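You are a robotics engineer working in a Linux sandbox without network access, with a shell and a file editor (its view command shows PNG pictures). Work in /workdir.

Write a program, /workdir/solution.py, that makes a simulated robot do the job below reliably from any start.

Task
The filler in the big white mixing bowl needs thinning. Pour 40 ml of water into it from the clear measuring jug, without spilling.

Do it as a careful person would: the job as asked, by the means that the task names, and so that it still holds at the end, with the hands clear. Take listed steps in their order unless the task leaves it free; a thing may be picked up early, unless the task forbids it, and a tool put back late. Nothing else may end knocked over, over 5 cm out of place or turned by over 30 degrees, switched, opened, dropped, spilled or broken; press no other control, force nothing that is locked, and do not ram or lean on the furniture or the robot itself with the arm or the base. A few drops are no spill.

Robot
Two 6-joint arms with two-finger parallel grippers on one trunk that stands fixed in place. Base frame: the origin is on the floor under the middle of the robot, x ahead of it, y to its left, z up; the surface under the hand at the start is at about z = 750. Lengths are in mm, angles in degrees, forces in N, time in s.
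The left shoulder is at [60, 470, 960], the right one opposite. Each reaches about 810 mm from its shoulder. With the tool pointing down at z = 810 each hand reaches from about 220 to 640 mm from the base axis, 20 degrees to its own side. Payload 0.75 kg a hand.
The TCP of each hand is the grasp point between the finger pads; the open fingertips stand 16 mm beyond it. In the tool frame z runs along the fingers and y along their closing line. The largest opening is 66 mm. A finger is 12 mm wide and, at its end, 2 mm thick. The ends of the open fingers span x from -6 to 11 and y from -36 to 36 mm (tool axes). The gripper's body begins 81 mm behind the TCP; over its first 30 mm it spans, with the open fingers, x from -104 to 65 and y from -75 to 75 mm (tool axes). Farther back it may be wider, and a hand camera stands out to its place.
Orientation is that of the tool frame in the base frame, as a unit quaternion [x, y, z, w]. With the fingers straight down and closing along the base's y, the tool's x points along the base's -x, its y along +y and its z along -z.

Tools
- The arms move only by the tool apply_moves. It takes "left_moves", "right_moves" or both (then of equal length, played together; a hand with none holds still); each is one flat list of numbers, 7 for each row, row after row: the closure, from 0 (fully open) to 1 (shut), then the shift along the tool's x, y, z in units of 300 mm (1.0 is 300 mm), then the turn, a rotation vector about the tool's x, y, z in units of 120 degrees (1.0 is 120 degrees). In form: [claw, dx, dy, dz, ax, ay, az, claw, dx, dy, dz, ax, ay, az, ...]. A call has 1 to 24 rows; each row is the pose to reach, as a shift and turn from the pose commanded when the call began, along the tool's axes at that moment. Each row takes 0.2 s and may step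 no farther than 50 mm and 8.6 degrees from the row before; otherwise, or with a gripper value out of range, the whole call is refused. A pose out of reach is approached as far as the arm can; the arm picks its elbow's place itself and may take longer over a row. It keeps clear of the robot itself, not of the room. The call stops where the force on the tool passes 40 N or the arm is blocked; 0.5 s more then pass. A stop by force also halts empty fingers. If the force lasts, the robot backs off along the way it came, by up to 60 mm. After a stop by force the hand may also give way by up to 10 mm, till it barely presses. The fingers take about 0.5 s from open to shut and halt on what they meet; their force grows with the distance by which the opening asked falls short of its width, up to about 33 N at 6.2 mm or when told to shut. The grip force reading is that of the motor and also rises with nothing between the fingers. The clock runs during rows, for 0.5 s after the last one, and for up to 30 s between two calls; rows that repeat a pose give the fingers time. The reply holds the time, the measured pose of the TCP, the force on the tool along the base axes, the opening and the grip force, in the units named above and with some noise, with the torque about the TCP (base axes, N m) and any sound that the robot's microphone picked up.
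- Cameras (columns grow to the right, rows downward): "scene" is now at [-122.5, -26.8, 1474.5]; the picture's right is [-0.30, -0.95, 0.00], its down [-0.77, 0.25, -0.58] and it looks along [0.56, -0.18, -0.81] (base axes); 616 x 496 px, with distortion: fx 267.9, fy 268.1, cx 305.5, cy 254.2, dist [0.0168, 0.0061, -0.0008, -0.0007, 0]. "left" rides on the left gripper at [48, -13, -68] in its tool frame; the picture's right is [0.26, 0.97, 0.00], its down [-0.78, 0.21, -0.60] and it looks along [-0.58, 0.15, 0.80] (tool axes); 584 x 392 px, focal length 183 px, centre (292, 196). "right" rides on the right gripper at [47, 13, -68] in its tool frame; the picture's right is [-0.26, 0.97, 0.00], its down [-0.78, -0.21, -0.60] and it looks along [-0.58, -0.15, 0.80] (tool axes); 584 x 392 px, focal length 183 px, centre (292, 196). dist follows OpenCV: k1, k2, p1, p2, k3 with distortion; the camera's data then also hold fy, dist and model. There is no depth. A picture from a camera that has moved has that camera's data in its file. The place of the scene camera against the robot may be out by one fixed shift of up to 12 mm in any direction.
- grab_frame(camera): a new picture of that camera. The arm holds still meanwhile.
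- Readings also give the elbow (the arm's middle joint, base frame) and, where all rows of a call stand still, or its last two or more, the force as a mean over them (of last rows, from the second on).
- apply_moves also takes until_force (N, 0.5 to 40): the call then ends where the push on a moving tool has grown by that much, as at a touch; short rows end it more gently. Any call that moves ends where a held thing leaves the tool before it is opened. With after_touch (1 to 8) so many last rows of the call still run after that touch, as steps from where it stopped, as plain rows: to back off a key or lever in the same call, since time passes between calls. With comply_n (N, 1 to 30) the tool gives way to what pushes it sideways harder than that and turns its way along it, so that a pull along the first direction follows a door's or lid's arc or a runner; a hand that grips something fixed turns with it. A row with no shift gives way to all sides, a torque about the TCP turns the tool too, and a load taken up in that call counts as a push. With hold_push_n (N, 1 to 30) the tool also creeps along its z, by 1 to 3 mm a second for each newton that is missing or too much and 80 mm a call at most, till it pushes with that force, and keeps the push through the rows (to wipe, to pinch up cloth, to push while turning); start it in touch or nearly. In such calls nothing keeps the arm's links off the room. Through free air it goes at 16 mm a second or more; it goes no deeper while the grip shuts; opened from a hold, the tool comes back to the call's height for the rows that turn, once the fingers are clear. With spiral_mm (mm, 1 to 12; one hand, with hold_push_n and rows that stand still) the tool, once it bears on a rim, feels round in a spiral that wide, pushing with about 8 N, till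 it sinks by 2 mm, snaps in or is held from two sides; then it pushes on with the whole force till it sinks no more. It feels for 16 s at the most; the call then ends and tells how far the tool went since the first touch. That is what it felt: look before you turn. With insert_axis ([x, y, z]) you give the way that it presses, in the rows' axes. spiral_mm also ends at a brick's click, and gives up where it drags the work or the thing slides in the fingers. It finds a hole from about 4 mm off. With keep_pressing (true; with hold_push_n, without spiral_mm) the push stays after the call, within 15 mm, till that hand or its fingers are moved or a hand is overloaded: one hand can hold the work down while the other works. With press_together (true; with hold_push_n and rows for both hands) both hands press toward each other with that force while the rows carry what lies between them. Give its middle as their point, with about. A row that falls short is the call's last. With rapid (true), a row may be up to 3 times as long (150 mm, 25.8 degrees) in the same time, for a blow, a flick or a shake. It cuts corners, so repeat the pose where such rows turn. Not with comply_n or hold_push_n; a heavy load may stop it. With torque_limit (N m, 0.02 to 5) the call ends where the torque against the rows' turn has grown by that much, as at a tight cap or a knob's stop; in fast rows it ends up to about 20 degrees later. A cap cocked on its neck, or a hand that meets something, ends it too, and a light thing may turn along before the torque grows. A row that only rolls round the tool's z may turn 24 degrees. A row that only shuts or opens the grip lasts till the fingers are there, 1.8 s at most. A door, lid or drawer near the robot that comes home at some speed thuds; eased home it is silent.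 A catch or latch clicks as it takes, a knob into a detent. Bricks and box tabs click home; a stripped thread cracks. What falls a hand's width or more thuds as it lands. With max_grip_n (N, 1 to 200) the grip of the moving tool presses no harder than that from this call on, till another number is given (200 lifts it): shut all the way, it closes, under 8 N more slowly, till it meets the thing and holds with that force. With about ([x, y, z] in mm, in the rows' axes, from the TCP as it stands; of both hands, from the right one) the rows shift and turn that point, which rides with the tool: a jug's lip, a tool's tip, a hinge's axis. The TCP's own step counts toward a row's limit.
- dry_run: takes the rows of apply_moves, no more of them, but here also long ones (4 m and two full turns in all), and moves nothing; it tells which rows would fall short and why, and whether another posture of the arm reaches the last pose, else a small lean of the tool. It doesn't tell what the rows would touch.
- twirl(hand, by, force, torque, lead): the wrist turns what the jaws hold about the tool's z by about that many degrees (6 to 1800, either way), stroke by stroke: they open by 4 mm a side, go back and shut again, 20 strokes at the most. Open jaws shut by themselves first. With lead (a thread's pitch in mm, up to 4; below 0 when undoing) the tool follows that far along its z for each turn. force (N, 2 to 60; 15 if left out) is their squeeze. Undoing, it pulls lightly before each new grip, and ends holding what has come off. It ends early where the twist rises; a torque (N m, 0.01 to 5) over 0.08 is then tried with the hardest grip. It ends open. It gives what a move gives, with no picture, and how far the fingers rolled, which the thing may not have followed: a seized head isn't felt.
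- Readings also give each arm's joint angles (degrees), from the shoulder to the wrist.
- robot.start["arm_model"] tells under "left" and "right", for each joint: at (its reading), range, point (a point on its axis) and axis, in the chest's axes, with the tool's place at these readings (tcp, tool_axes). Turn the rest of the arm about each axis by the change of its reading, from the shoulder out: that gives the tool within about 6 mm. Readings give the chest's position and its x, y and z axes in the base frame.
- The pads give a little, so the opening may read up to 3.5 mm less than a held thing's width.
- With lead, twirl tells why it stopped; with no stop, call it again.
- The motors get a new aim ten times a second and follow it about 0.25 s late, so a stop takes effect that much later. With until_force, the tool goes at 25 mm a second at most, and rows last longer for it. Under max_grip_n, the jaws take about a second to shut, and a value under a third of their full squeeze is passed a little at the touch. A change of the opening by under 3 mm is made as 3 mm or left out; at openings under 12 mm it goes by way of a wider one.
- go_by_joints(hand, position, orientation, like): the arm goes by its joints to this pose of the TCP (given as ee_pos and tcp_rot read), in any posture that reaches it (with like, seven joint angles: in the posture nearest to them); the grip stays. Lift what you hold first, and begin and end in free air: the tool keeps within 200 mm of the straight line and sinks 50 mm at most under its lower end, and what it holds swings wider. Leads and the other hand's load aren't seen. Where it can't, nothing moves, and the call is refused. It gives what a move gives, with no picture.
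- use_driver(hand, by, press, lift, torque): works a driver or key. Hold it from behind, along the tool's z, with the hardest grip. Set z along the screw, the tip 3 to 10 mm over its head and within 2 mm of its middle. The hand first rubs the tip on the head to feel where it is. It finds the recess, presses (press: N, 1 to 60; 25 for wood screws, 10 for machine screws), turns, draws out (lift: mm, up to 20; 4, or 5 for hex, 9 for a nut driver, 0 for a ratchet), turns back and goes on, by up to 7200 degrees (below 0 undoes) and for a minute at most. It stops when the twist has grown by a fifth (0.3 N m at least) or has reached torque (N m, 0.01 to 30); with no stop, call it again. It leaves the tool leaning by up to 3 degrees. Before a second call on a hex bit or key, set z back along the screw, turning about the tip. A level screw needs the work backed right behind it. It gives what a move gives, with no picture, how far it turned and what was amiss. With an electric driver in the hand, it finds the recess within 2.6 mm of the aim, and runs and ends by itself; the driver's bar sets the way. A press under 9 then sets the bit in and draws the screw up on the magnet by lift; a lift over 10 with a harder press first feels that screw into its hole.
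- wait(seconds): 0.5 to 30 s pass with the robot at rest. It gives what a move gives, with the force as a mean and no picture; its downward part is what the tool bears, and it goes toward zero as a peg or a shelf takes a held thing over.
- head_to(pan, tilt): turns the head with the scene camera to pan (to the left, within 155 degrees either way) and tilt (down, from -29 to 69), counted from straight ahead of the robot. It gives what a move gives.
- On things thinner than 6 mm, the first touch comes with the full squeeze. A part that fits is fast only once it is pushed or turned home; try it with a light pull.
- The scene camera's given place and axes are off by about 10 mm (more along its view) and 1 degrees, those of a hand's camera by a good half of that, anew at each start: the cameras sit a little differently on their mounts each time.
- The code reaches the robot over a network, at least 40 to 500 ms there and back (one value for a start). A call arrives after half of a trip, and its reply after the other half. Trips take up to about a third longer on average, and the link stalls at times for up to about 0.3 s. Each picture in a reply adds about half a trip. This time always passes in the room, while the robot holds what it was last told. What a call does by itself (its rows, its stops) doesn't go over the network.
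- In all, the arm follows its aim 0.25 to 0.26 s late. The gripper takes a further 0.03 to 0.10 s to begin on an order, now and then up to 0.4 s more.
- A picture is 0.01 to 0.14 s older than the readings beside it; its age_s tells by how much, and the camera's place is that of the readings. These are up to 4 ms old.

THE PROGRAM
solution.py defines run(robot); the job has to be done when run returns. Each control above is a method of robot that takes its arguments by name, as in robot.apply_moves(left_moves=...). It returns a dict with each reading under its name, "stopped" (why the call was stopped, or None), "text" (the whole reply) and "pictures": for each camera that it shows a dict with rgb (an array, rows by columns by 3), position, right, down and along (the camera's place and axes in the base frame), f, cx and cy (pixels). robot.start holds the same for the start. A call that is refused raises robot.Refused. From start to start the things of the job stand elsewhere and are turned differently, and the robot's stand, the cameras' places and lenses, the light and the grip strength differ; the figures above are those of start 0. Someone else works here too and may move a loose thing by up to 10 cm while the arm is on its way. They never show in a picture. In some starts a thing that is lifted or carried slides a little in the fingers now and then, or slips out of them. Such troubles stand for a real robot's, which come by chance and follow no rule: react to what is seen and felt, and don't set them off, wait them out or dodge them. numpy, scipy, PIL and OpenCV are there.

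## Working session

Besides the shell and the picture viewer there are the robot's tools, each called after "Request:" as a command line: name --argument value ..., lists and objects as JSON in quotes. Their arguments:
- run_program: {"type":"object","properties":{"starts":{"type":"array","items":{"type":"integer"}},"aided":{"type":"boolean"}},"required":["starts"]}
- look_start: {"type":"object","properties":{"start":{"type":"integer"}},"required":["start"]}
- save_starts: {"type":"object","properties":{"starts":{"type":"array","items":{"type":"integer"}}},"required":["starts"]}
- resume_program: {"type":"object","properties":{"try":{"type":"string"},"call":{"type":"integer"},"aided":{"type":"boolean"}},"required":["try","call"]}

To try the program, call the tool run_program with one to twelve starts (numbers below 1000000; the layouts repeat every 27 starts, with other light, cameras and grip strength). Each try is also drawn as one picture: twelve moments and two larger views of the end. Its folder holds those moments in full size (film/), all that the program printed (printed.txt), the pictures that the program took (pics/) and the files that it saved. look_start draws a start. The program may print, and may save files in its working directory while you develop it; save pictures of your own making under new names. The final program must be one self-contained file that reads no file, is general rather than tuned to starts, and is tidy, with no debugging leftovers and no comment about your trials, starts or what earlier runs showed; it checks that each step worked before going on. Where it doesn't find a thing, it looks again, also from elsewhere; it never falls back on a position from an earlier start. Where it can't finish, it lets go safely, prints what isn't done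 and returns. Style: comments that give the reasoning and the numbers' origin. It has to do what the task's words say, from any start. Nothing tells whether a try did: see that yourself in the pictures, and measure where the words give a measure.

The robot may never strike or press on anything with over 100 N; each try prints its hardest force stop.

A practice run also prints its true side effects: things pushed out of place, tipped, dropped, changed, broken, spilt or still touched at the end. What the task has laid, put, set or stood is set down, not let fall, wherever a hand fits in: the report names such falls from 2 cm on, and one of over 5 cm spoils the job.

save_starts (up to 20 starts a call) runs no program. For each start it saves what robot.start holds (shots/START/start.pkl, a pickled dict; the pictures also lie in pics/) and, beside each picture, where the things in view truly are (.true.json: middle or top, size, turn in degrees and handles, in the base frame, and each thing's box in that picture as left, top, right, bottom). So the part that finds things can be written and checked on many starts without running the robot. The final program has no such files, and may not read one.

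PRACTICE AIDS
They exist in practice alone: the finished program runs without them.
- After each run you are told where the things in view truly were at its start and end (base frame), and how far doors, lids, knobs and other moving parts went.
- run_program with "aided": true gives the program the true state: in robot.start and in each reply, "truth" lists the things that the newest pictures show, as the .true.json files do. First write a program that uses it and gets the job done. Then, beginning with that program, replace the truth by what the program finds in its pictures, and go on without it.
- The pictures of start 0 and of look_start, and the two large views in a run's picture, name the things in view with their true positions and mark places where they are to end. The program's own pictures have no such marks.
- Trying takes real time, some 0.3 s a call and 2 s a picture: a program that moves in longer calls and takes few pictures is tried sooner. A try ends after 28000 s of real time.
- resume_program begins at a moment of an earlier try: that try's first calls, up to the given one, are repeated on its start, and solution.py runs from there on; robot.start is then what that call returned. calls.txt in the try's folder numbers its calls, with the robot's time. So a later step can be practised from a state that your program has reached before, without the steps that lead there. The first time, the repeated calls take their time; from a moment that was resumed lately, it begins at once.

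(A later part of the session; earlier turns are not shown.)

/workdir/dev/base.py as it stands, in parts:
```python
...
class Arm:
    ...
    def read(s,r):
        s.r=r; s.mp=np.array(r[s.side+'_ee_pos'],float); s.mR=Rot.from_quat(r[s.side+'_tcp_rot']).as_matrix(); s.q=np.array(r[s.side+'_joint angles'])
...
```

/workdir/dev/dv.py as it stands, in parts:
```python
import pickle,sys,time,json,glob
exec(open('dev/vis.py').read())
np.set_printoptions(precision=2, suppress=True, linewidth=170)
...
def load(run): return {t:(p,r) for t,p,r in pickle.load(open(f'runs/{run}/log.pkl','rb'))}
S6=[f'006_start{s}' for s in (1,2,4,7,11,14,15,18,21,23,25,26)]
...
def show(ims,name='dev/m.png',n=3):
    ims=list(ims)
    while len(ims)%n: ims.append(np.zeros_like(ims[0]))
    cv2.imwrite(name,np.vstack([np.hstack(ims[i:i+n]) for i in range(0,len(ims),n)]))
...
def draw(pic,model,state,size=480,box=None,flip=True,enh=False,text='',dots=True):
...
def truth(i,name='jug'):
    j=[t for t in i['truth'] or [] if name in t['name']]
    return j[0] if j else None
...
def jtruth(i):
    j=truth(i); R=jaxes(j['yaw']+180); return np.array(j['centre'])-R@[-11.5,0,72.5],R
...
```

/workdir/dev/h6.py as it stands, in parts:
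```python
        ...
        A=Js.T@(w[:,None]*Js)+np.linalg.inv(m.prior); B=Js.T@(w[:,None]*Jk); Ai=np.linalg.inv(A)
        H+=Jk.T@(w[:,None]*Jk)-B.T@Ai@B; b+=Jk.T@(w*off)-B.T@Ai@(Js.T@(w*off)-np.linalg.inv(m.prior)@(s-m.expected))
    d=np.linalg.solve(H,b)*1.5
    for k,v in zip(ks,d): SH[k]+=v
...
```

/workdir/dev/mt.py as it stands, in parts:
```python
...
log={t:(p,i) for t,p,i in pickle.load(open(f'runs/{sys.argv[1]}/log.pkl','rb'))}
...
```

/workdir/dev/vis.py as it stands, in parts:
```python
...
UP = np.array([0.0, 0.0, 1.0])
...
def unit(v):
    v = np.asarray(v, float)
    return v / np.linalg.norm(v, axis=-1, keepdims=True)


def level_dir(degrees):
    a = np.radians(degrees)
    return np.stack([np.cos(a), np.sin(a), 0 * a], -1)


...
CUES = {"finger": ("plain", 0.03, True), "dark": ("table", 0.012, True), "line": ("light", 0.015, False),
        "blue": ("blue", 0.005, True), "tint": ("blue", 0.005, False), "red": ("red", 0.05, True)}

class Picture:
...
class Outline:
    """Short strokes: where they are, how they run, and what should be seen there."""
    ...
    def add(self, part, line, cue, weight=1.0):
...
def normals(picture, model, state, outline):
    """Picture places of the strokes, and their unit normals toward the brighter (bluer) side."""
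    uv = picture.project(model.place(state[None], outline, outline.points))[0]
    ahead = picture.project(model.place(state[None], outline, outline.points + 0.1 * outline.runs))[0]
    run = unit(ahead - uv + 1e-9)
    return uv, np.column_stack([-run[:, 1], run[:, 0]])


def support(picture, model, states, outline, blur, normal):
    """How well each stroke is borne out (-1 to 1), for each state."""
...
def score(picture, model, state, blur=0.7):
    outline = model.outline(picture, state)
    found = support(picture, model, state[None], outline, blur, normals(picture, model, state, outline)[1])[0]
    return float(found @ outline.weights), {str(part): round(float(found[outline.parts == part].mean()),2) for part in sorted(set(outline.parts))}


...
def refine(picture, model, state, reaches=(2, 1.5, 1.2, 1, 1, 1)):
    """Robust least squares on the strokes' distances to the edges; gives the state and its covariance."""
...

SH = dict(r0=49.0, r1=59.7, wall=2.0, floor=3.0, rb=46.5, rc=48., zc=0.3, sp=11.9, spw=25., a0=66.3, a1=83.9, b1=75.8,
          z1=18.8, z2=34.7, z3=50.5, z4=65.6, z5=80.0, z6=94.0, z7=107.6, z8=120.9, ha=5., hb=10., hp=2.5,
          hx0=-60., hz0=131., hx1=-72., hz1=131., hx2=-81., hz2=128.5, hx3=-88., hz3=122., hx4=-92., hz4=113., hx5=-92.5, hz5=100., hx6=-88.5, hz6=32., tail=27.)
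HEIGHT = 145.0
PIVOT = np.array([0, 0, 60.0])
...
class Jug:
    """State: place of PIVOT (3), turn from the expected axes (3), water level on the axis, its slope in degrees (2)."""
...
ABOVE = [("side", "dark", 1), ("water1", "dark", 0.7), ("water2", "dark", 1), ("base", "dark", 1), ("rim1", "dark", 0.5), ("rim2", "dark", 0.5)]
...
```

```bash
cd /workdir; python - <<'E'
import re
s=open('dev/h6.py').read()
s=s.replace("b+=Jk.T@(w*off)-B.T@Ai@(Js.T@(w*off)-np.linalg.inv(m.prior)@(s-m.expected))","b+=Jk.T@(w*off)-B.T@Ai@(Js.T@(w*off)-np.linalg.inv(m.prior)@(s-m.expected))\n        pic.maps={}")
open('dev/h6.py','w').write(s)
E
time python dev/h6.py; cat dev/e7.py; cat dev/e8.py; cat dev/h5.py
```

```text
2 2575 1.39
2 2709 0.88
2 2816 1.22
1.5 2910 0.74
1.5 2936 0.71
1.5 2955 0.68
1 2975 0.43
1 2972 0.24
1 2972 0.12
1 2973 0.09
{'r0': 49.35, 'r1': 59.18, 'wall': 2.17, 'floor': 4.17, 'rb': 47.31, 'rc': 48.62, 'zc': 0.42, 'sp': 10.16, 'spw': 24.37, 'a0': 66.3, 'a1': 83.9, 'b1': 75.8, 'z1': 20.57, 'z2': 36.43, 'z3': 51.93, 'z4': 66.74, 'z5': 80.81, 'z6': 94.49, 'z7': 107.7, 'z8': 120.63, 'ha': 5.62, 'hb': 11.59, 'hp': 2.57, 'hx0': -60.0, 'hz0': 130.4, 'hx1': -72.0, 'hz1': 130.84, 'hx2': -81.55, 'hz2': 130.07, 'hx3': -91.73, 'hz3': 123.65, 'hx4': -95.11, 'hz4': 113.0, 'hx5': -94.32, 'hz5': 100.0, 'hx6': -91.42, 'hz6': 32.0, 'tail': 25.26}
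{'r0': 0.1, 'wall': 0.05, 'floor': 0.25, 'rb': 0.12, 'rc': 0.15, 'sp': 0.76, 'spw': 1.22, 'ha': 0.04, 'hb': 0.23, 'tail': 0.41, 'z1': 0.29, 'z2': 0.21, 'z3': 0.21, 'z4': 0.16, 'z5': 0.15, 'z6': 0.12, 'z7': 0.11, 'z8': 0.09, 'r1': 0.1, 'zc': 0.23, 'hp': 0.15, 'hz0': 0.35, 'hz1': 0.22, 'hx2': 0.67, 'hz2': 0.29, 'hx3': 0.3, 'hz3': 0.45, 'hx4': 0.19, 'hx5': 0.16, 'hx6': 0.16}
start0 a:36.8 b:36.3 c:37.2 d:35.7 e:36.0 f:36.6 i:36.8 j:36.7 m0:36.5 m1:35.9 m0:36.1 m1:32.3
start1 p110:36.9 p60:37.0 p35:36.8 over:36.3
start2 p110:36.9 p60:37.3 over:35.7
start4 p110:32.6 p60:33.0 p35:34.0 over:35.1
start7 p110:31.2 p60:31.4 over:32.4
start11 p110:28.2 p60:28.0 p35:28.2 over:29.5
start14 p110:38.0 p60:39.5 over:34.5
start15 p110:36.7 p60:36.3 over:37.4
start18 p110:37.6 p60:37.5 over:38.5
start21 p110:30.6 p60:30.5 p35:30.5 over:26.7
start23 p110:30.4 p60:30.1 over:30.5
start25 p110:31.6 p60:31.9 over:33.4
start26 p110:37.3 p60:36.9 over:36.8
LIP=np.array([71.5,0,145.]); G=np.array([-91.5,0,90.])
def run(robot):
    L=Arm(robot,'left'); A=Arm(robot,'right'); log=Log(robot); A.claw=1; sg=1
    A.p=A.mp+np.array([1.63,5.6,29.4]); A.R=Rot.from_rotvec(np.radians([2.45,-.8,.66])).as_matrix()@A.mR
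    Z=Soft(A)
    c=sn=np.sqrt(.5); T=frame([0,sg*c,-sn],-np.array([0,sg*sn,c]))
    Z.go(A.mp+[0,0,110],A.mR)
    S=np.array([380,-60,875.]); B=np.array([625,-94,0.]); rad=heading(B-[60,-470,0])
    def tilt(): return np.degrees(np.arccos((A.mR@T.T)[2,2]))
    def station(tag):
        Rj=jugR(70-90*sg); Z.go(S+Rj@G,Rj@T,n=2); robot.wait(seconds=4)
        log.snap('left',tag,A); log.snap('right',tag+'R',A)
    Rj=jugR(rad-90*sg,66); Rp=Rj@T; W=Z.wr(B-25*hd(rad)+[0,0,925]+Rj@(G-LIP),Rp); print('W',W,np.linalg.norm(W-[60,-470,960]))
    def at(t,up=0):
        R=jugR(rad-90*sg,t)@T; return W+[0,0,up]+199.8*R[:,2],R
    def view(h,el,dist,off=14,zt=45):
        tg=S+[0,0,zt]; eye=tg+dist*(hd(h)*np.cos(np.radians(el))+UP*np.sin(np.radians(el)))
        lp,lR=look_pose('left',eye,tg,off); L.move(lp,lR,hold=3)
    view(70,30,185,14,35); station('m0')
    for k,top in enumerate((65,67,69,71)):
        lp,lR=look_pose('left',[380,150,1040],B+[0,0,860],12); L.move(lp,lR,hold=1)
        A.verbose=k==0
        Z.go(*at(20,45),n=1); Z.go(*at(50,35),n=0); Z.go(*at(56),n=2); A.verbose=0
        ax=jugR(rad-90*sg)[:,1]
        Wc=Z.wr(A.p,A.R)
        for t in (60,top-2,top-1,top):
            Z.cmd(Wc,rot(ax,t-tilt())@A.R,5,0.5); A.read(robot.wait(seconds=1.5))
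            if t>60:
                j=log.snap('left',f'L{k}_{t}',A); log.snap('right',f'R{k}_{t}',A)
                print(t,round(tilt(),2),j and j['tilt'],A.q,np.array(A.r['right_wrist_force']))
        A.read(robot.wait(seconds=4)); print(A.r['text'][-100:]); log.snap('left',f'L{k}_e',A); log.snap('right',f'R{k}_e',A)
        Z.go(*at(50,35),n=0); Z.go(*at(20,45),n=0)
        Rj=jugR(70-90*sg); Z.go(S+Rj@G,Rj@T,n=0)
        view(70,30,185,14,35); station(f'm{k+1}')
LIP=np.array([71.5,0,145.]); G=np.array([-91.5,0,90.])
def run(robot):
    A=Arm(robot,'right'); log=Log(robot); A.claw=1; sg=1
    A.p=np.array([540.0821, -9.2984, 1056.7926]); A.R=Rot.from_quat([-0.0158935, 0.7942971, 0.587102, 0.1554049]).as_matrix()
    Z=Soft(A)
    c=sn=np.sqrt(.5); T=frame([0,sg*c,-sn],-np.array([0,sg*sn,c]))
    S=np.array([380,-60,875.]); B=np.array([625,-94,0.]); rad=heading(B-[60,-470,0])
    Rj=jugR(rad-90*sg,66); Rp=Rj@T; W=Z.wr(B-25*hd(rad)+[0,0,925]+Rj@(G-LIP),Rp)
    def at(t,up=0):
        R=jugR(rad-90*sg,t)@T; return W+[0,0,up]+199.8*R[:,2],R
    def rep(tag):
        j=log.snap('right',tag,A); print(tag,A.r['time'],(A.mR.T@(np.array(j['centre'])-A.mp)).round(0),j['foot_top_z'],j['tilt'],A.q,A.mp-A.p,A.r['right_gripper_width'])
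    Z.go(*at(50,35),n=0); rep('a'); Z.go(*at(20,45),n=0); rep('b')
    Rj=jugR(70-90*sg); Z.go(S+Rj@G,Rj@T,n=0); rep('c')
    Z.go(S+Rj@G,Rj@T,n=2); rep('d')
    for i in range(8): A.read(robot.wait(seconds=20)); rep(f'w{i}')
exec(open('dev/dv.py').read())
rng=np.random.default_rng(0); ims=[]; out={}
V=[('005_start0',t) for t in 'abcdefij']+[('007_start0','m0'),('007_start0','m1'),('009_start0','m0'),('009_start0','m1')]
for run,tag in V:
    p,i=load(run)[tag]; pic=Picture(p)
    m=Jug(pic,*jtruth(i),37,[8,8,8,2,2,3,3,2,2],HELD+[('figures','red',1),('rim1','line',.5),('rim2','line',.5)],3)
    best=None
    for k in range(3):
        s=search(pic,m,m.expected,m.prior,rng,blurs=(8,8,6,6,4,4,4,3,3,3,2,2,2,1.3,1.3,1.3,.7,.7)); s2,c=refine(pic,m,s); sc=score(pic,m,s2)
        if best is None or sc[0]>best[0][0]: best=sc,s2
    sc,s2=best
    print(run[:3],tag,(s2-m.expected).round(1),round(sc[0]),list(sc[1].values())); ims.append(draw(pic,m,s2,enh=True)); out[run,tag]=(np.zeros(6),m.pose(s2),s2[6],s2[7:])
pickle.dump(out,open('dev/held.pkl','wb'))
show(ims,n=4)
real	1m55.938s
user	1m44.605s
sys	0m10.968s
```

```bash
cd /workdir; cat dev/mt.py; python - <<'E'
import pickle
print([t for t,p,r in pickle.load(open('runs/009_start0/log.pkl','rb'))])
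E
python dev/mt.py 009_start0 3 L0_63 L0_65 L0_e R0_63 R0_65 R0_e m0 m0R m1R
```

```text
import pickle,cv2,numpy as np,sys
log={t:(p,i) for t,p,i in pickle.load(open(f'runs/{sys.argv[1]}/log.pkl','rb'))}
n=int(sys.argv[2]); ims=[]
for t in sys.argv[3:]:
    im=cv2.cvtColor(log[t][0]['rgb'],cv2.COLOR_RGB2BGR)[::-1,::-1].copy(); ims.append(cv2.putText(im,t,(5,20),0,0.7,(0,255,255),2))
while len(ims)%n: ims.append(np.zeros_like(ims[0]))
cv2.imwrite('dev/m.png',np.vstack([np.hstack(ims[i:i+n]) for i in range(0,len(ims),n)]))
['m0', 'm0R', 'L0_63', 'R0_63', 'L0_64', 'R0_64', 'L0_65', 'R0_65', 'L0_e', 'R0_e', 'm1', 'm1R', 'L1_65', 'R1_65', 'L1_66', 'R1_66', 'L1_67', 'R1_67', 'L1_e', 'R1_e', 'm2', 'm2R', 'L2_67', 'R2_67', 'L2_68', 'R2_68', 'L2_69', 'R2_69', 'L2_e', 'R2_e', 'm3', 'm3R', 'L3_69', 'R3_69', 'L3_70', 'R3_70', 'L3_71', 'R3_71', 'L3_e', 'R3_e', 'm4', 'm4R']
```

View /workdir/dev/m.png

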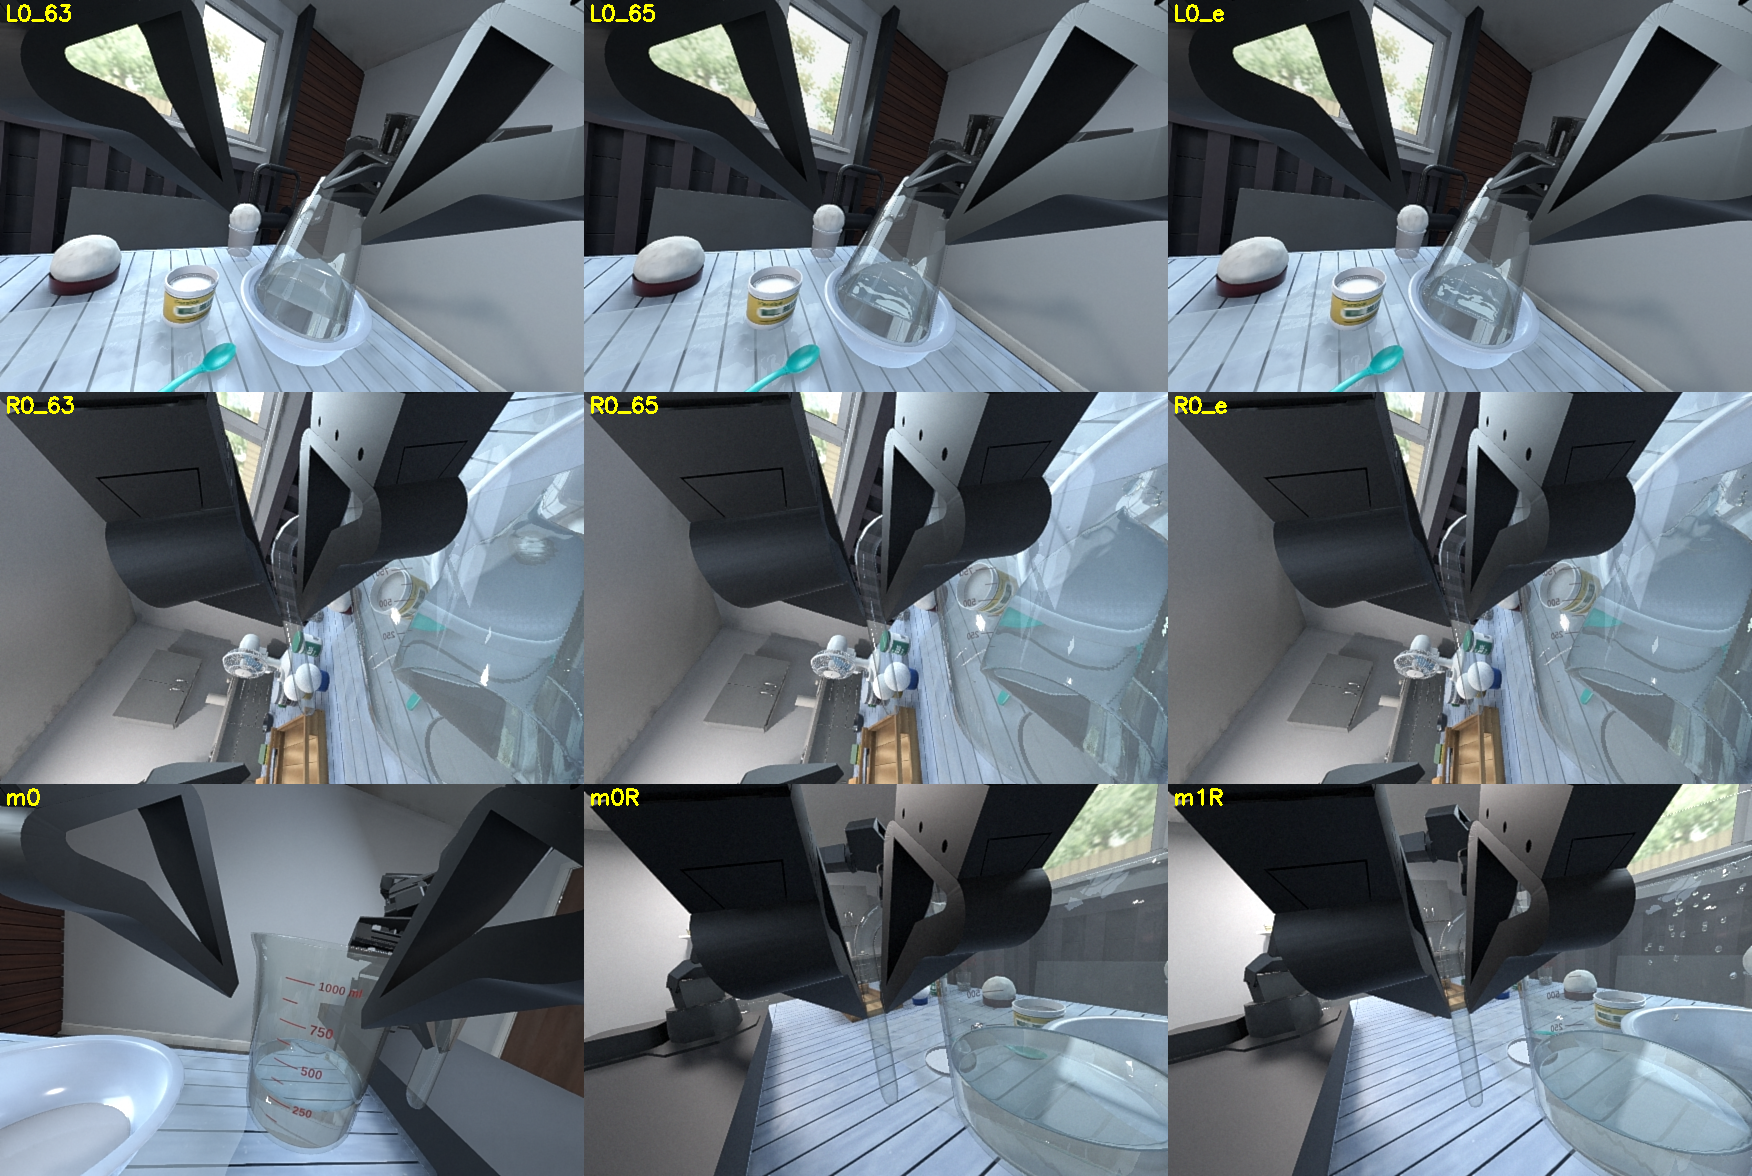

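```bash
cd /workdir; python - <<'E'
exec(open('dev/dv.py').read())
for s in range(27):
    T={}
    for f in glob.glob(f'shots/{s}/pics/*.true.json'):
        d=json.load(open(f)); d=d if isinstance(d,list) else d.get('things',d)
        for t in d: T[t['name']]=t
    if s==0: print([(k,v.get('size')) for k,v in T.items()])
    j=[t for k,t in T.items() if 'jug' in k][0]; b=[t for k,t in T.items() if 'bowl' in k][0]
    c=np.array(j['centre'])-11.5*level_dir(j['yaw']); h=c+93*level_dir(j['yaw']); B=np.array(b['centre'])
    o=[(k.split()[-1][:5],int(np.linalg.norm((np.array(t.get('centre',t.get('top')))-h)[:2])),int(t['foot_top_z'][1])) for k,t in T.items() if t is not j and t is not b and 'foot_top_z' in t and np.linalg.norm((np.array(t['centre'])-h)[:2])<260]
    print(s,c[:2].round(),round(j['yaw']),'h',h[:2].round(),'B',B[:2].round(),round(np.linalg.norm(B[:2]-[60,-470])),o)
ims=[cv2.resize(cv2.cvtColor(load(r)['scene'][0]['rgb'],cv2.COLOR_RGB2BGR)[110:330,170:450],None,fx=1.7,fy=1.7,interpolation=cv2.INTER_CUBIC) for r in S6]
show(ims,n=4)
E
```

```text
[('measuring jug', [173.0, 120.0, 145.0]), ('plastic mixing bowl', [247.0, 247.0, 81.0]), ('tub lid', [94.0, 94.0, 10.0])]
0 [327. -62.] 95 h [319.  30.] B [625. -94.] 679 [('lid', 214, 760)]
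1 [314. -41.] 109 h [283.  47.] B [ 625. -144.] 652 [('lid', 226, 760)]
2 [308. -71.] -75 h [ 332. -161.] B [ 625. -194.] 629 []
3 [318. -48.] -70 h [ 350. -136.] B [ 625. -144.] 652 []
4 [ 322. -170.] 117 h [280. -87.] B [ 625. -194.] 629 [('lid', 256, 760)]
5 [324. -12.] -76 h [ 347. -102.] B [625. -94.] 679 []
6 [ 327. -177.] 107 h [300. -88.] B [ 625. -144.] 652 []
7 [343.  88.] -96 h [333.  -4.] B [625. -94.] 679 [('lid', 221, 760)]
8 [376. -20.] 107 h [349.  69.] B [675. -94.] 721 [('lid', 217, 760)]
9 [318. -60.] -69 h [ 351. -147.] B [ 625. -144.] 652 []
10 [312. -73.] 100 h [296.  18.] B [ 625. -144.] 652 [('lid', 220, 760)]
11 [380.   1.] -176 h [288.  -6.] B [675. -94.] 721 []
12 [330.   6.] -94 h [323. -86.] B [625. -94.] 679 []
13 [362. -68.] -76 h [ 385. -158.] B [ 675. -194.] 674 [('lid', 257, 760)]
14 [306. -79.] -3 h [398. -84.] B [ 625. -194.] 629 [('lid', 159, 760), ('spoon', 222, 767)]
15 [ 424. -142.] 82 h [437. -50.] B [ 725. -144.] 741 [('lid', 215, 760)]
16 [ 322. -104.] -73 h [ 349. -193.] B [ 625. -194.] 629 []
17 [302.   1.] 89 h [303.  93.] B [625. -94.] 679 [('lid', 207, 760)]
18 [298. -80.] -96 h [ 288. -172.] B [ 625. -144.] 652 []
19 [ 338. -187.] 93 h [333. -95.] B [ 625. -194.] 629 [('lid', 215, 760)]
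20 [341. -46.] -99 h [ 326. -137.] B [ 625. -144.] 652 []
21 [459.  70.] 135 h [393. 136.] B [ 693. -120.] 723 []
22 [393. -92.] 94 h [386.   0.] B [675. -94.] 721 [('lid', 216, 760)]
23 [ 396. -133.] -94 h [ 389. -225.] B [675. -94.] 721 []
24 [ 374. -106.] 93 h [369. -14.] B [ 675. -194.] 674 [('lid', 193, 760)]
25 [ 392. -169.] 85 h [400. -77.] B [ 675. -144.] 696 [('lid', 223, 760)]
26 [302.  50.] -82 h [315. -42.] B [625. -94.] 679 [('lid', 259, 760)]
```

View /workdir/dev/m.png

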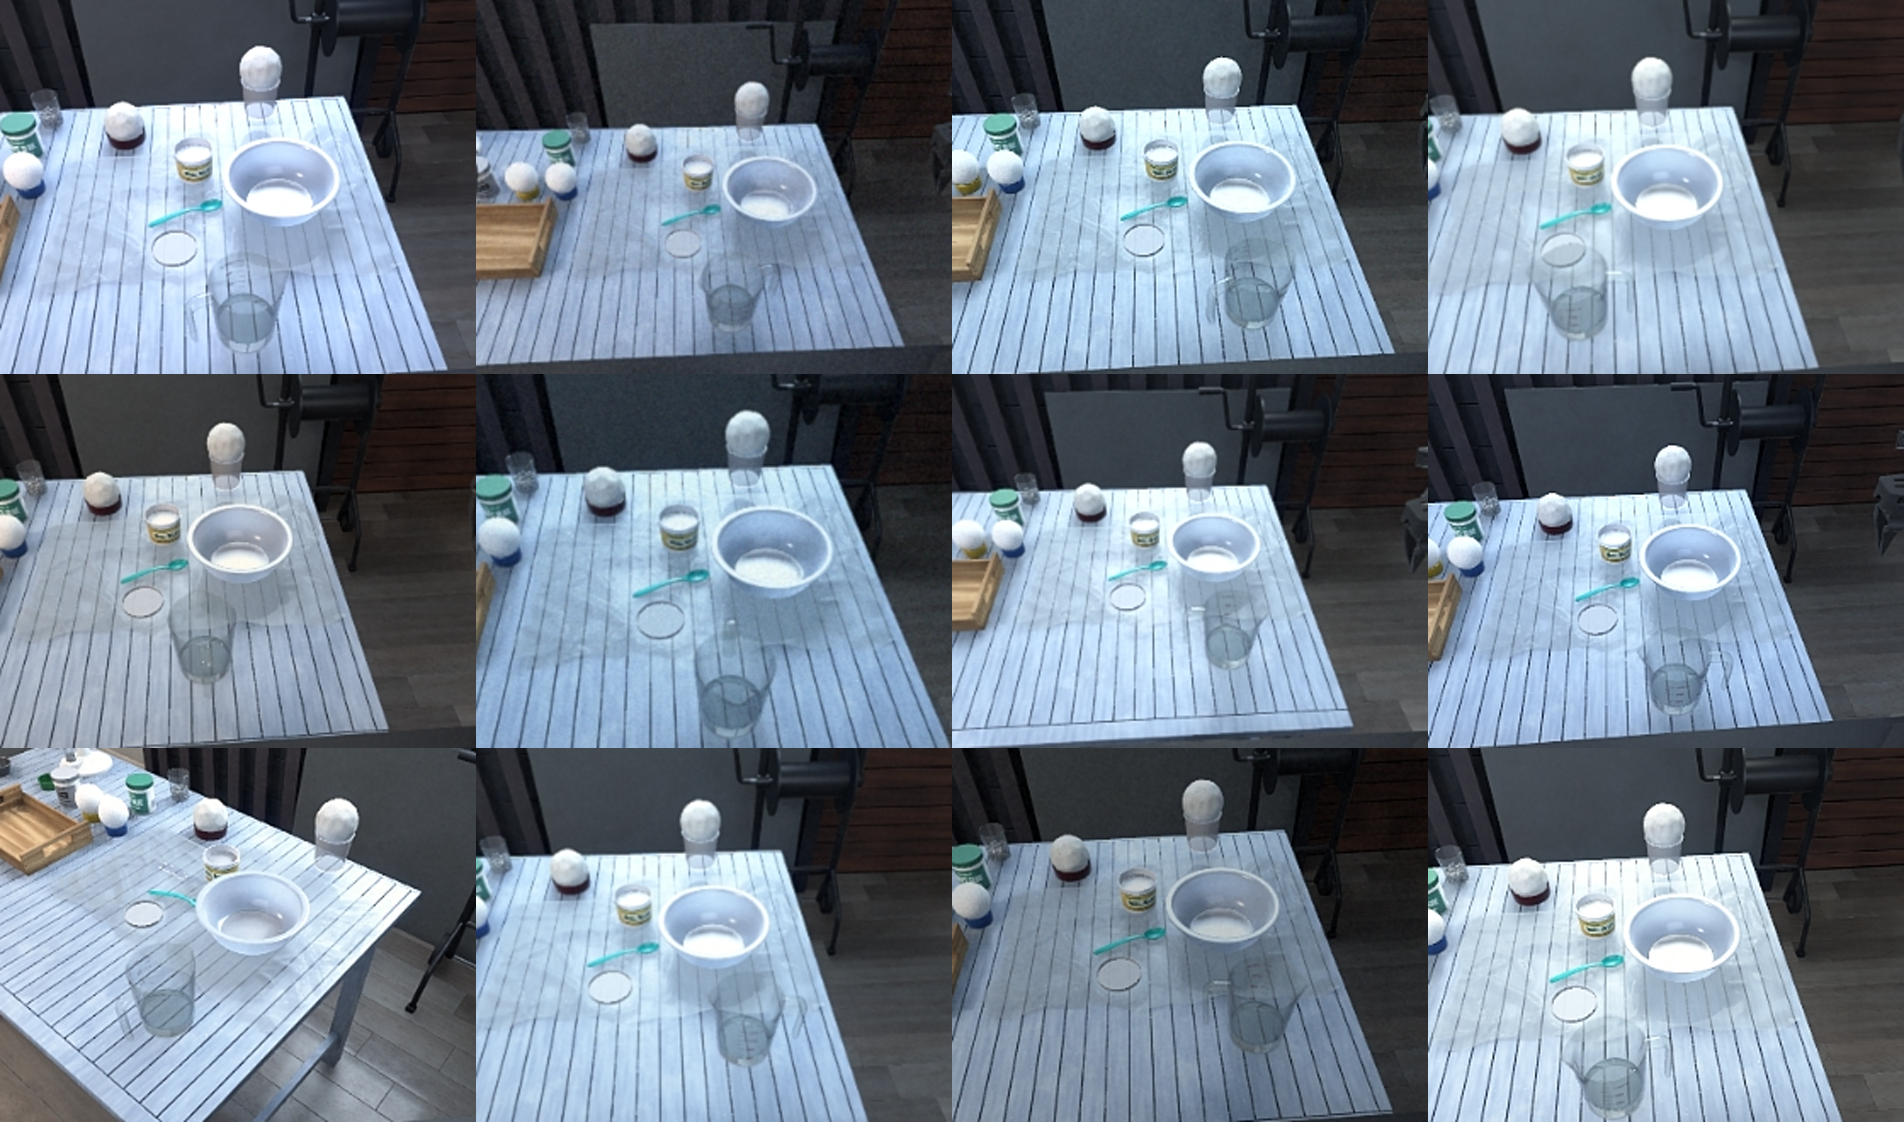

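```bash
cd /workdir; python - <<'E'
s=open('dev/vis.py').read()
import re
a=s.index('SH = dict('); b=s.index('HEIGHT = 145.0')
s=s[:a]+"""SH = dict(r0=49.35, r1=59.2, wall=2.15, floor=4.0, rb=47.3, rc=48.6, zc=0.4, sp=10.5, spw=24.5, a0=66.3, a1=83.9, b1=75.8,
          z1=20.5, z2=36.4, z3=51.9, z4=66.7, z5=80.8, z6=94.5, z7=107.7, z8=120.6, ha=5.6, hb=11.5, hp=2.55,
          hx0=-60., hz0=130.4, hx1=-72., hz1=130.8, hx2=-81.5, hz2=130., hx3=-91.5, hz3=123.5, hx4=-95., hz4=113., hx5=-94.3, hz5=100., hx6=-91.4, hz6=32., tail=25.3)
"""+s[b:]
s=s.replace('"blue": ("blue", 0.005, True),','"blue": ("blue", 0.005, True), "bright": ("light", 0.015, True),')
s+='''

class Bowl:
    """State: the middle of the rim (3)."""

    def __init__(self, middle, spread):
        self.expected = np.array(middle, float)
        self.prior = np.diag(spread) ** 2

    def outline(self, picture, state):
        ring = level_dir(np.linspace(0, 360, 49))
        outline = Outline()
        for cue in ("bright", "blue"):
            outline.add("outer", BW[0] * ring[::-1] - BW[2] * UP, cue)
            outline.add("inner", BW[1] * ring, cue)
        return outline

    def place(self, states, outline, points):
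        return points + states[:, None]


BW = [123.5, 108., 1.]


def scan(picture, standing, middle, reach, tile=60):
    """Places on the table around middle, best first, where the model standing(place) fits the picture."""
    def square(half, step):
        ticks = np.arange(-half, half + 1, step)
        return np.stack(np.meshgrid(ticks, ticks), -1).reshape(-1, 2)

    found, grid = [], square(tile / 2, 4)
    for place in middle[:2] + square(reach, tile):
        model = standing(place)
        outline = model.outline(picture, model.expected)
        states = np.tile(model.expected, (len(grid), 1))
        states[:, :2] += grid
        scores = support(picture, model, states, outline, 1.3, normals(picture, model, model.expected, outline)[1]) @ outline.weights
        found.append((scores.max(), tuple(states[scores.argmax(), :2])))
    return [(round(s,1),np.array(place)) for s, place in sorted(found, reverse=True)]
'''
open('dev/vis.py','w').write(s)
E
cat > dev/i1.py <<'E'
exec(open('dev/dv.py').read())
rng=np.random.default_rng(0); ims=[]
for run in S6:
    p,i=load(run)['scene']; pic=Picture(p,gap=3); t=time.time()
    f=scan(pic,lambda q:Bowl([*q,831],[5,5,1]),np.array([600,-50.]),360); B=np.array(truth(i,'bowl')['centre'])
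    nxt=[s for s,q in f if np.linalg.norm(q-f[0][1])>60][0]
    m=Bowl([*f[0][1],831],[10,10,.1]); s,c=refine(pic,m,m.expected); m2=Bowl(s,[30,30,30]); s2,c=refine(pic,m2,s)
    eye=pic.eye; d=np.linalg.norm(s2-eye); hh=np.sqrt(d*d-(eye[2]-831)**2); s3=eye[:2]+hh*unit((s2-eye)[:2])
    g=scan(pic,lambda q:Jug(pic,np.r_[q,750],np.eye(3),35,[5,5,1,.1,.1,.1,4,.01,.01],ABOVE),np.array([400,-50.]),300); J=jtruth(i)[0]
    nj=[s for s,q in g if np.linalg.norm(q-g[0][1])>60][0]
    print(run[9:],f[0][0],nxt,(s-B)[:2].round(),(s2-[*B[:2],831]).round(),(s3-B[:2]).round(),score(pic,m,s),'| jug',g[0][0],nj,(g[0][1]-J[:2]).round(),round(time.time()-t,1))
    ims.append(draw(pic,m2,s2,flip=False,size=360))
show(ims,n=6)
E
python dev/i1.py
```

```text
1 58.4 12.2 [ -9. -11.] [ 14. -21. -24.] [ 34. -26.] (53.66125429508902, {'inner': 0.23, 'outer': 0.33}) | jug 37.1 24.2 [ -4. -19.] 3.0Traceback (most recent call last):
  File "/workdir/dev/i1.py", line 12, in <module>
    ims.append(draw(pic,m2,s2,flip=False,size=360))
               ~~~~^^^^^^^^^^^^^^^^^^^^^^^^^^^^^^^
  File "<string>", line 24, in draw
KeyError: np.str_('bright')
```

```bash
cd /workdir; sed -i "s/COL={/COL={'bright':(0,0,255),/" dev/dv.py; python dev/i1.py
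cat > dev/i2.py <<'E'
exec(open('dev/dv.py').read())
rng=np.random.default_rng(0); ims=[]
for run in S6[:6]:
    p,i=load(run)['scene']; pic=Picture(p,gap=3); B=np.array(truth(i,'bowl')['centre'])
    f=scan(pic,lambda q:Bowl([*q,831],[5,5,1]),B,0); m=Bowl([*f[0][1],831],[10,10,.1]); s,c=refine(pic,m,m.expected)
    ims.append(draw(pic,m,s,flip=False,size=560))
show(ims,n=3)
E
python dev/i2.py
```

```text
1 58.4 12.2 [ -9. -11.] [ 14. -21. -24.] [ 34. -26.] (53.66125429508902, {'inner': 0.23, 'outer': 0.33}) | jug 37.1 24.2 [ -4. -19.] 3.0
2 57.3 11.3 [ -7. -27.] [ 17. -30. -23.] [ 35. -35.] (58.42971095071245, {'inner': 0.2, 'outer': 0.41}) | jug 36.8 22.7 [  2. -17.] 3.0
4 68.3 14.2 [ 9. -1.] [14. -2. -5.] [18. -3.] (85.10213426737742, {'inner': 0.46, 'outer': 0.43}) | jug 35.3 21.7 [ 8. -2.] 2.8
7 75.5 14.9 [-6. 18.] [-4. 18. -2.] [-2. 18.] (89.74398552276129, {'inner': 0.47, 'outer': 0.46}) | jug 44.8 24.9 [-13.  20.] 2.9
11 73.7 11.1 [ 8. 11.] [ 6. 11.  2.] [ 4. 11.] (88.7588601018632, {'inner': 0.42, 'outer': 0.51}) | jug 39.3 19.9 [2. 7.] 3.0
14 74.7 14.1 [-5.  5.] [  7.   3. -11.] [16.  1.] (81.90884913740726, {'inner': 0.44, 'outer': 0.41}) | jug 42.7 21.4 [-12.   3.] 2.9
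15 38.5 12.5 [-42.  12.] [  9.  -5. -42.] [ 40. -10.] (36.405933591621455, {'inner': 0.13, 'outer': 0.25}) | jug 33.7 23.3 [-26.   2.] 3.1
18 46.5 10.9 [-5. 17.] [ 31.   5. -31.] [56.  1.] (43.72071597264643, {'inner': 0.19, 'outer': 0.27}) | jug 36.2 25.6 [ 8. 12.] 3.0
21 46.4 14.5 [-17.  10.] [ 11.   6. -29.] [34.  3.] (43.39670133693199, {'inner': 0.17, 'outer': 0.28}) | jug 34.2 29.6 [-13.  -2.] 2.9
23 63.4 14.2 [-34.  16.] [-16.  17. -19.] [ 1. 16.] (59.88212049520069, {'inner': 0.28, 'outer': 0.34}) | jug 42.2 20.6 [-34.  21.] 3.0
25 68.9 11.2 [ 8. -5.] [-2. -5.  8.] [-8. -3.] (82.97895914734619, {'inner': 0.38, 'outer': 0.49}) | jug 37.8 20.2 [  2. -11.] 3.0
26 55.6 13.2 [-24.  -9.] [ -3. -13. -24.] [ 17. -16.] (51.194774390028265, {'inner': 0.25, 'outer': 0.28}) | jug 43.9 25.0 [-24. -10.] 3.0
```

View /workdir/dev/m.png

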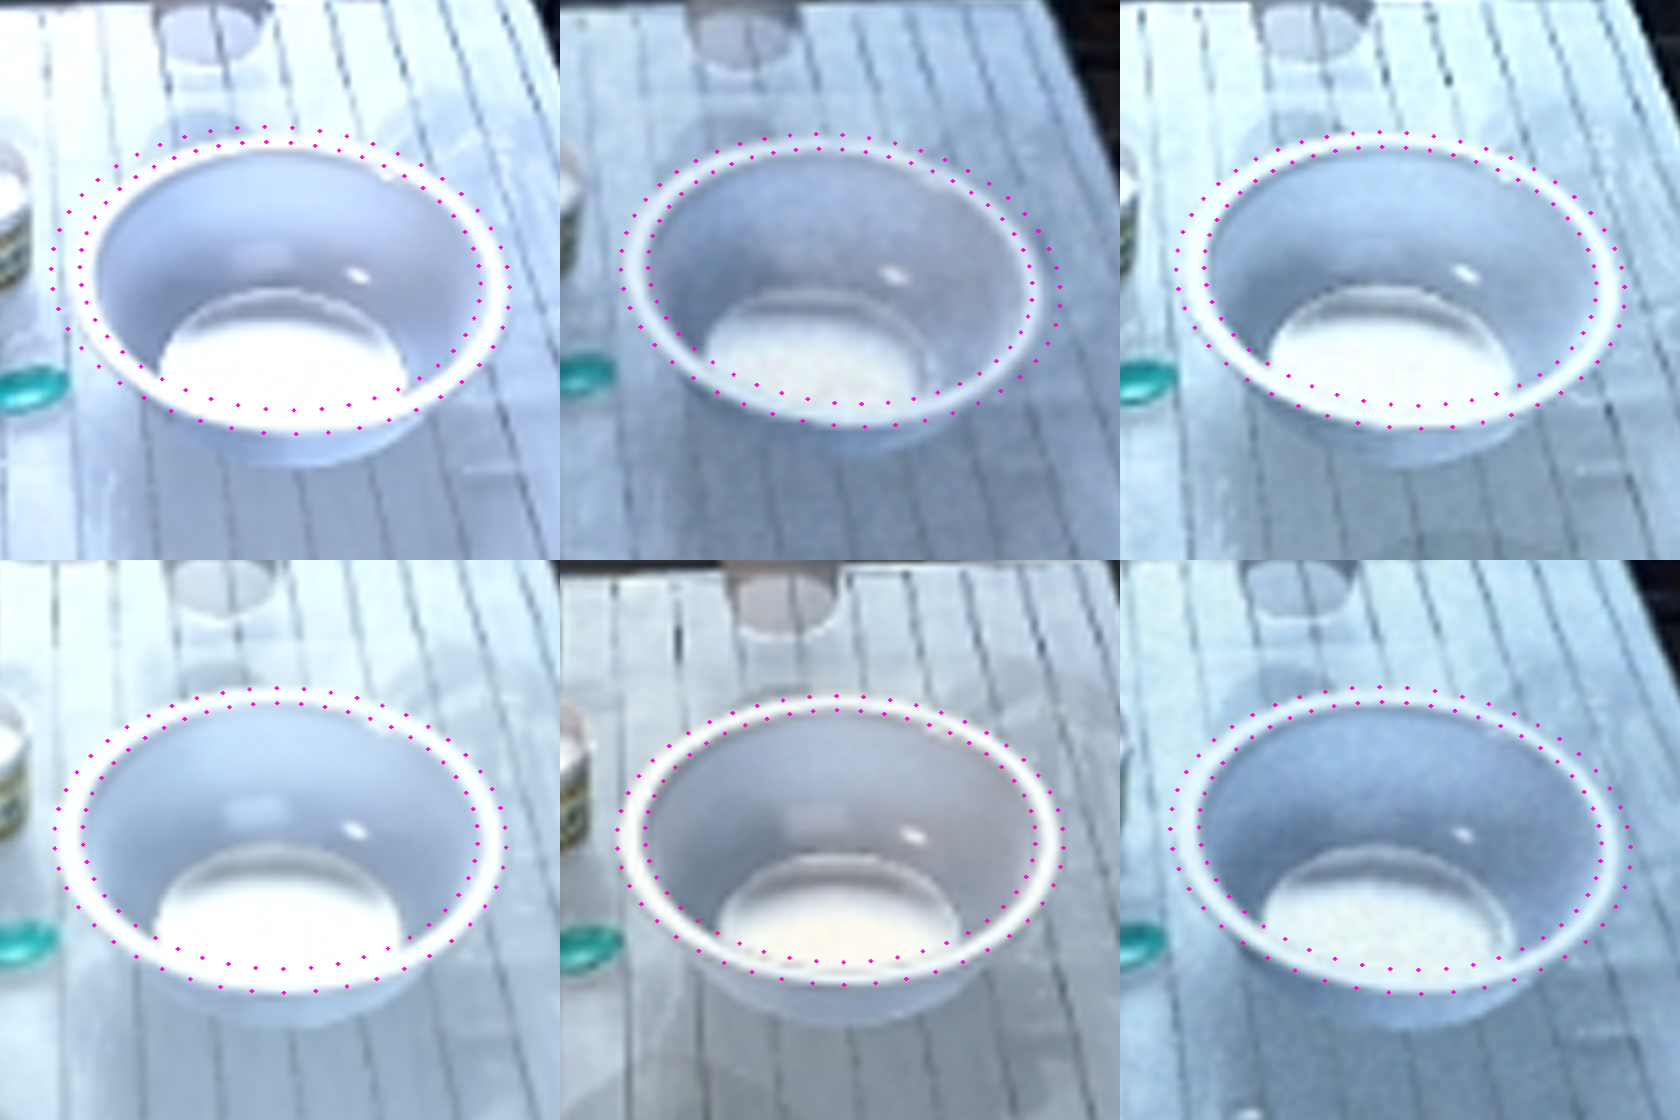

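```bash
cd /workdir; cat > dev/i3.py <<'E'
exec(open('dev/dv.py').read())
zs=np.array([SH[f'z{i}'] for i in range(1,9)])
def V(z,a,b,z0): return np.pi*((a+b*z)**3-(a+b*z0)**3)/(3*b)/1000
for fix in (None,3.0,3.5):
    f=least_squares(lambda p:V(zs,p[0],p[1],p[2] if fix is None else fix)-125*np.arange(1,9),[47,.07,3]); print(fix,f.x,f.x[1]*145,f.fun)
a,b,z0=47.4,10.7/145,3.3
print([round(V(z,a,b,z0),1) for z in zs])
z=np.linspace(z0,145,300); r=a+b*z
def held(t,head=0,lip=68.5):
    t=np.radians(t); c=np.clip(((z-145)*np.cos(t)+lip*np.sin(t)-head)/np.sin(t)/r,-1,1)
    return np.trapezoid(r*r*(np.arccos(c)-c*np.sqrt(1-c*c)),z)/1000
for t in range(56,74,2): print(t,round(held(t),1),round(held(t,1)-held(t),1),round(held(t,0,58),1))
E
python dev/i3.py
```

```text
None [47.84  0.07  3.67] 10.025341685821513 [ 0.28 -0.82  0.29  0.7  -0.17 -0.15 -0.5   0.36]
3.0 [47.34  0.08  3.  ] 10.91994424020762 [ 2.88  0.2   0.21  0.01 -1.05 -0.81 -0.56  1.25]
3.5 [47.71  0.07  3.  ] 10.2507246843572 [ 0.94 -0.56  0.27  0.53 -0.39 -0.32 -0.51  0.59]
[np.float64(126.0), np.float64(248.3), np.float64(373.3), np.float64(498.0), np.float64(621.7), np.float64(746.6), np.float64(871.4), np.float64(997.7)]
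56 350.6 13.0 470.6
58 305.7 12.4 424.9
60 263.0 11.8 380.3
62 222.8 11.1 337.1
64 185.2 10.4 295.6
66 150.3 9.6 255.9
68 118.3 8.7 218.3
70 89.3 7.8 182.8
72 63.6 6.7 149.5
```

```bash
cd /workdir; cat dev/e5.py | head -40; cat dev/h3.py dev/h4.py; cat runs/009_start0/calls.txt | head -5; ls runs/009_start0 runs/009_start0/pics | head -20
```

```text
LIP=np.array([71.5,0,145.]); G=np.array([-91.5,0,90.])
def run(robot):
    L=Arm(robot,'left'); A=Arm(robot,'right'); log=Log(robot); A.claw=1; sg=1
    A.p=A.mp+np.array([1.63,5.6,29.4]); A.R=Rot.from_rotvec(np.radians([2.45,-.8,.66])).as_matrix()@A.mR
    A.off=np.array([1.63,5.6,29.4]); A.Ro=A.R@A.mR.T
    c=sn=np.sqrt(.5); T=frame([0,sg*c,-sn],-np.array([0,sg*sn,c]))
    servo(A,A.mp+[0,0,110],A.mR)
    S=np.array([380,-60,875.]); B=np.array([625,-94,0.]); rad=heading(B-[60,-470,0])
    def tilt(): return np.degrees(np.arccos((A.mR@T.T)[2,2]))
    def station(tag):
        Rj=jugR(60-90*sg); servo(A,S+Rj@G,Rj@T); robot.wait(seconds=4)
        log.snap('left',tag,A); log.snap('right',tag+'R',A)
    def at(t):
        Rj=jugR(rad-90*sg,t); low=-(Rj@(np.array([49.4,0,0])-LIP))[2]
        return B+[0,0,865+low]+Rj@(G-LIP),Rj@T
    def view(h,el,dist,off=14,zt=45):
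        tg=S+[0,0,zt]; eye=tg+dist*(hd(h)*np.cos(np.radians(el))+UP*np.sin(np.radians(el)))
        lp,lR=look_pose('left',eye,tg,off); print(ik('left',lp,lR)[:1]); L.move(lp,lR,hold=3)
    Rj=jugR(60-90*sg); servo(A,S+Rj@G,Rj@T)
    view(75,30,180,10,35); station('m0')
    lp,lR=look_pose('left',[470,190,1080],B+[0,0,860],12); L.move(lp,lR,hold=1)
    p,R=at(0); servo(A,p,R,n=1)
    for t in (15,30,42): servo(A,*at(t),n=1)
    for t in (50,54,56,57,58,59,60,61,62,63,64):
        p,R=at(t); A.move(p+A.off,A.Ro@R,step=5,turn=0.7,hold=1); r=robot.wait(seconds=2); A.read(r)
        j=log.snap('left',f'L{t}',A); log.snap('right',f'R{t}',A)
        print(t,round(tilt(),2),j and j['tilt'],A.mp-p,r['text'][-60:] if 'ound' in r['text'] else '')
    for t in (55,42,30,15,0):
        p,R=at(t); A.move(p+A.off,A.Ro@R,step=15,turn=2.5)
    servo(A,S+Rj@G,Rj@T); view(75,30,180,10,35); station('m1'); log.snap('scene','s',A)
exec(open('dev/dv.py').read())
rng=np.random.default_rng(0); ims=[]; out={}
for run in S6:
    p,i=load(run)['over']; mt=mount(p,i,rng); pic=calibrated(p,mt); t=time.time()
    m=Jug(pic,*jtruth(i),35,[6,6,4,.3,.3,3,8,.05,.05],ABOVE+FACING,2.5)
    s=search(pic,m,m.expected,m.prior,rng,blurs=(6,6,4,4,4,3,3,2,2,2,1.3,1.3,1.3,.7,.7)); s2,c=refine(pic,m,s)
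    print(run[9:],(s2-m.expected)[:7].round(1),*score(pic,m,s2),round(time.time()-t,1)); ims.append(draw(pic,m,s2,enh=True)); out[run]=(mt,m.pose(s2),s2[6])
pickle.dump(out,open('dev/over.pkl','wb'))
show(ims,n=4)
exec(open('dev/dv.py').read())
rng=np.random.default_rng(0); ims={}; out={}
ov=pickle.load(open('dev/over.pkl','rb'))
for run in S6:
    mt,pose,lev=ov[run]
    for tag,spread,ct in (('p110',[10,10,10,.3,.3,3,3,.05,.05],2.5),('p60',[3,3,3,.5,.5,1,1,.05,.05],.5),('p35',[2,2,2,.5,.5,1,1,.05,.05],.5)):
        p,i=load(run)[tag]; pic=calibrated(p,mt)
        m=Jug(pic,*pose,lev,spread,BESIDE,ct)
        s=search(pic,m,m.expected,m.prior,rng,blurs=(8,8,6,6,4,4,4,3,3,2,2,2,1.3,1.3,1.3,.7,.7)); s2,c=refine(pic,m,s)
        pose,lev=m.pose(s2),s2[6]; P,R=tool(i); sc,parts=score(pic,m,s2)
        print(run[9:],tag,(s2-m.expected)[:7].round(1),'bar',(R.T@(pose[0]+pose[1]@[-91.5,0,100]-P)).round(1),round(sc),parts['handle'],parts['side'],parts['figures']); ims[run,tag]=draw(pic,m,s2,enh=True); out[run,tag]=(mt,pose,lev)
pickle.dump(out,open('dev/pre.pkl','wb'))
show([ims[r,'p110'] for r in S6],n=4);show([ims[r,'p35'] for r in S6],'dev/m2.png',n=4)
1 2.1 s apply_moves
2 5.6 s apply_moves
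3 7.8 s apply_moves
4 8.2 s grab_frame
5 10.4 s apply_moves
runs/009_start0:
calls.txt
film
film.png
log.pkl
pics
printed.txt
solution.py

runs/009_start0/pics:
028_left.json
028_left.png
029_right.json
029_right.png
043_left.json
043_left.png
044_right.json
044_right.png
048_left.json
048_left.png
```

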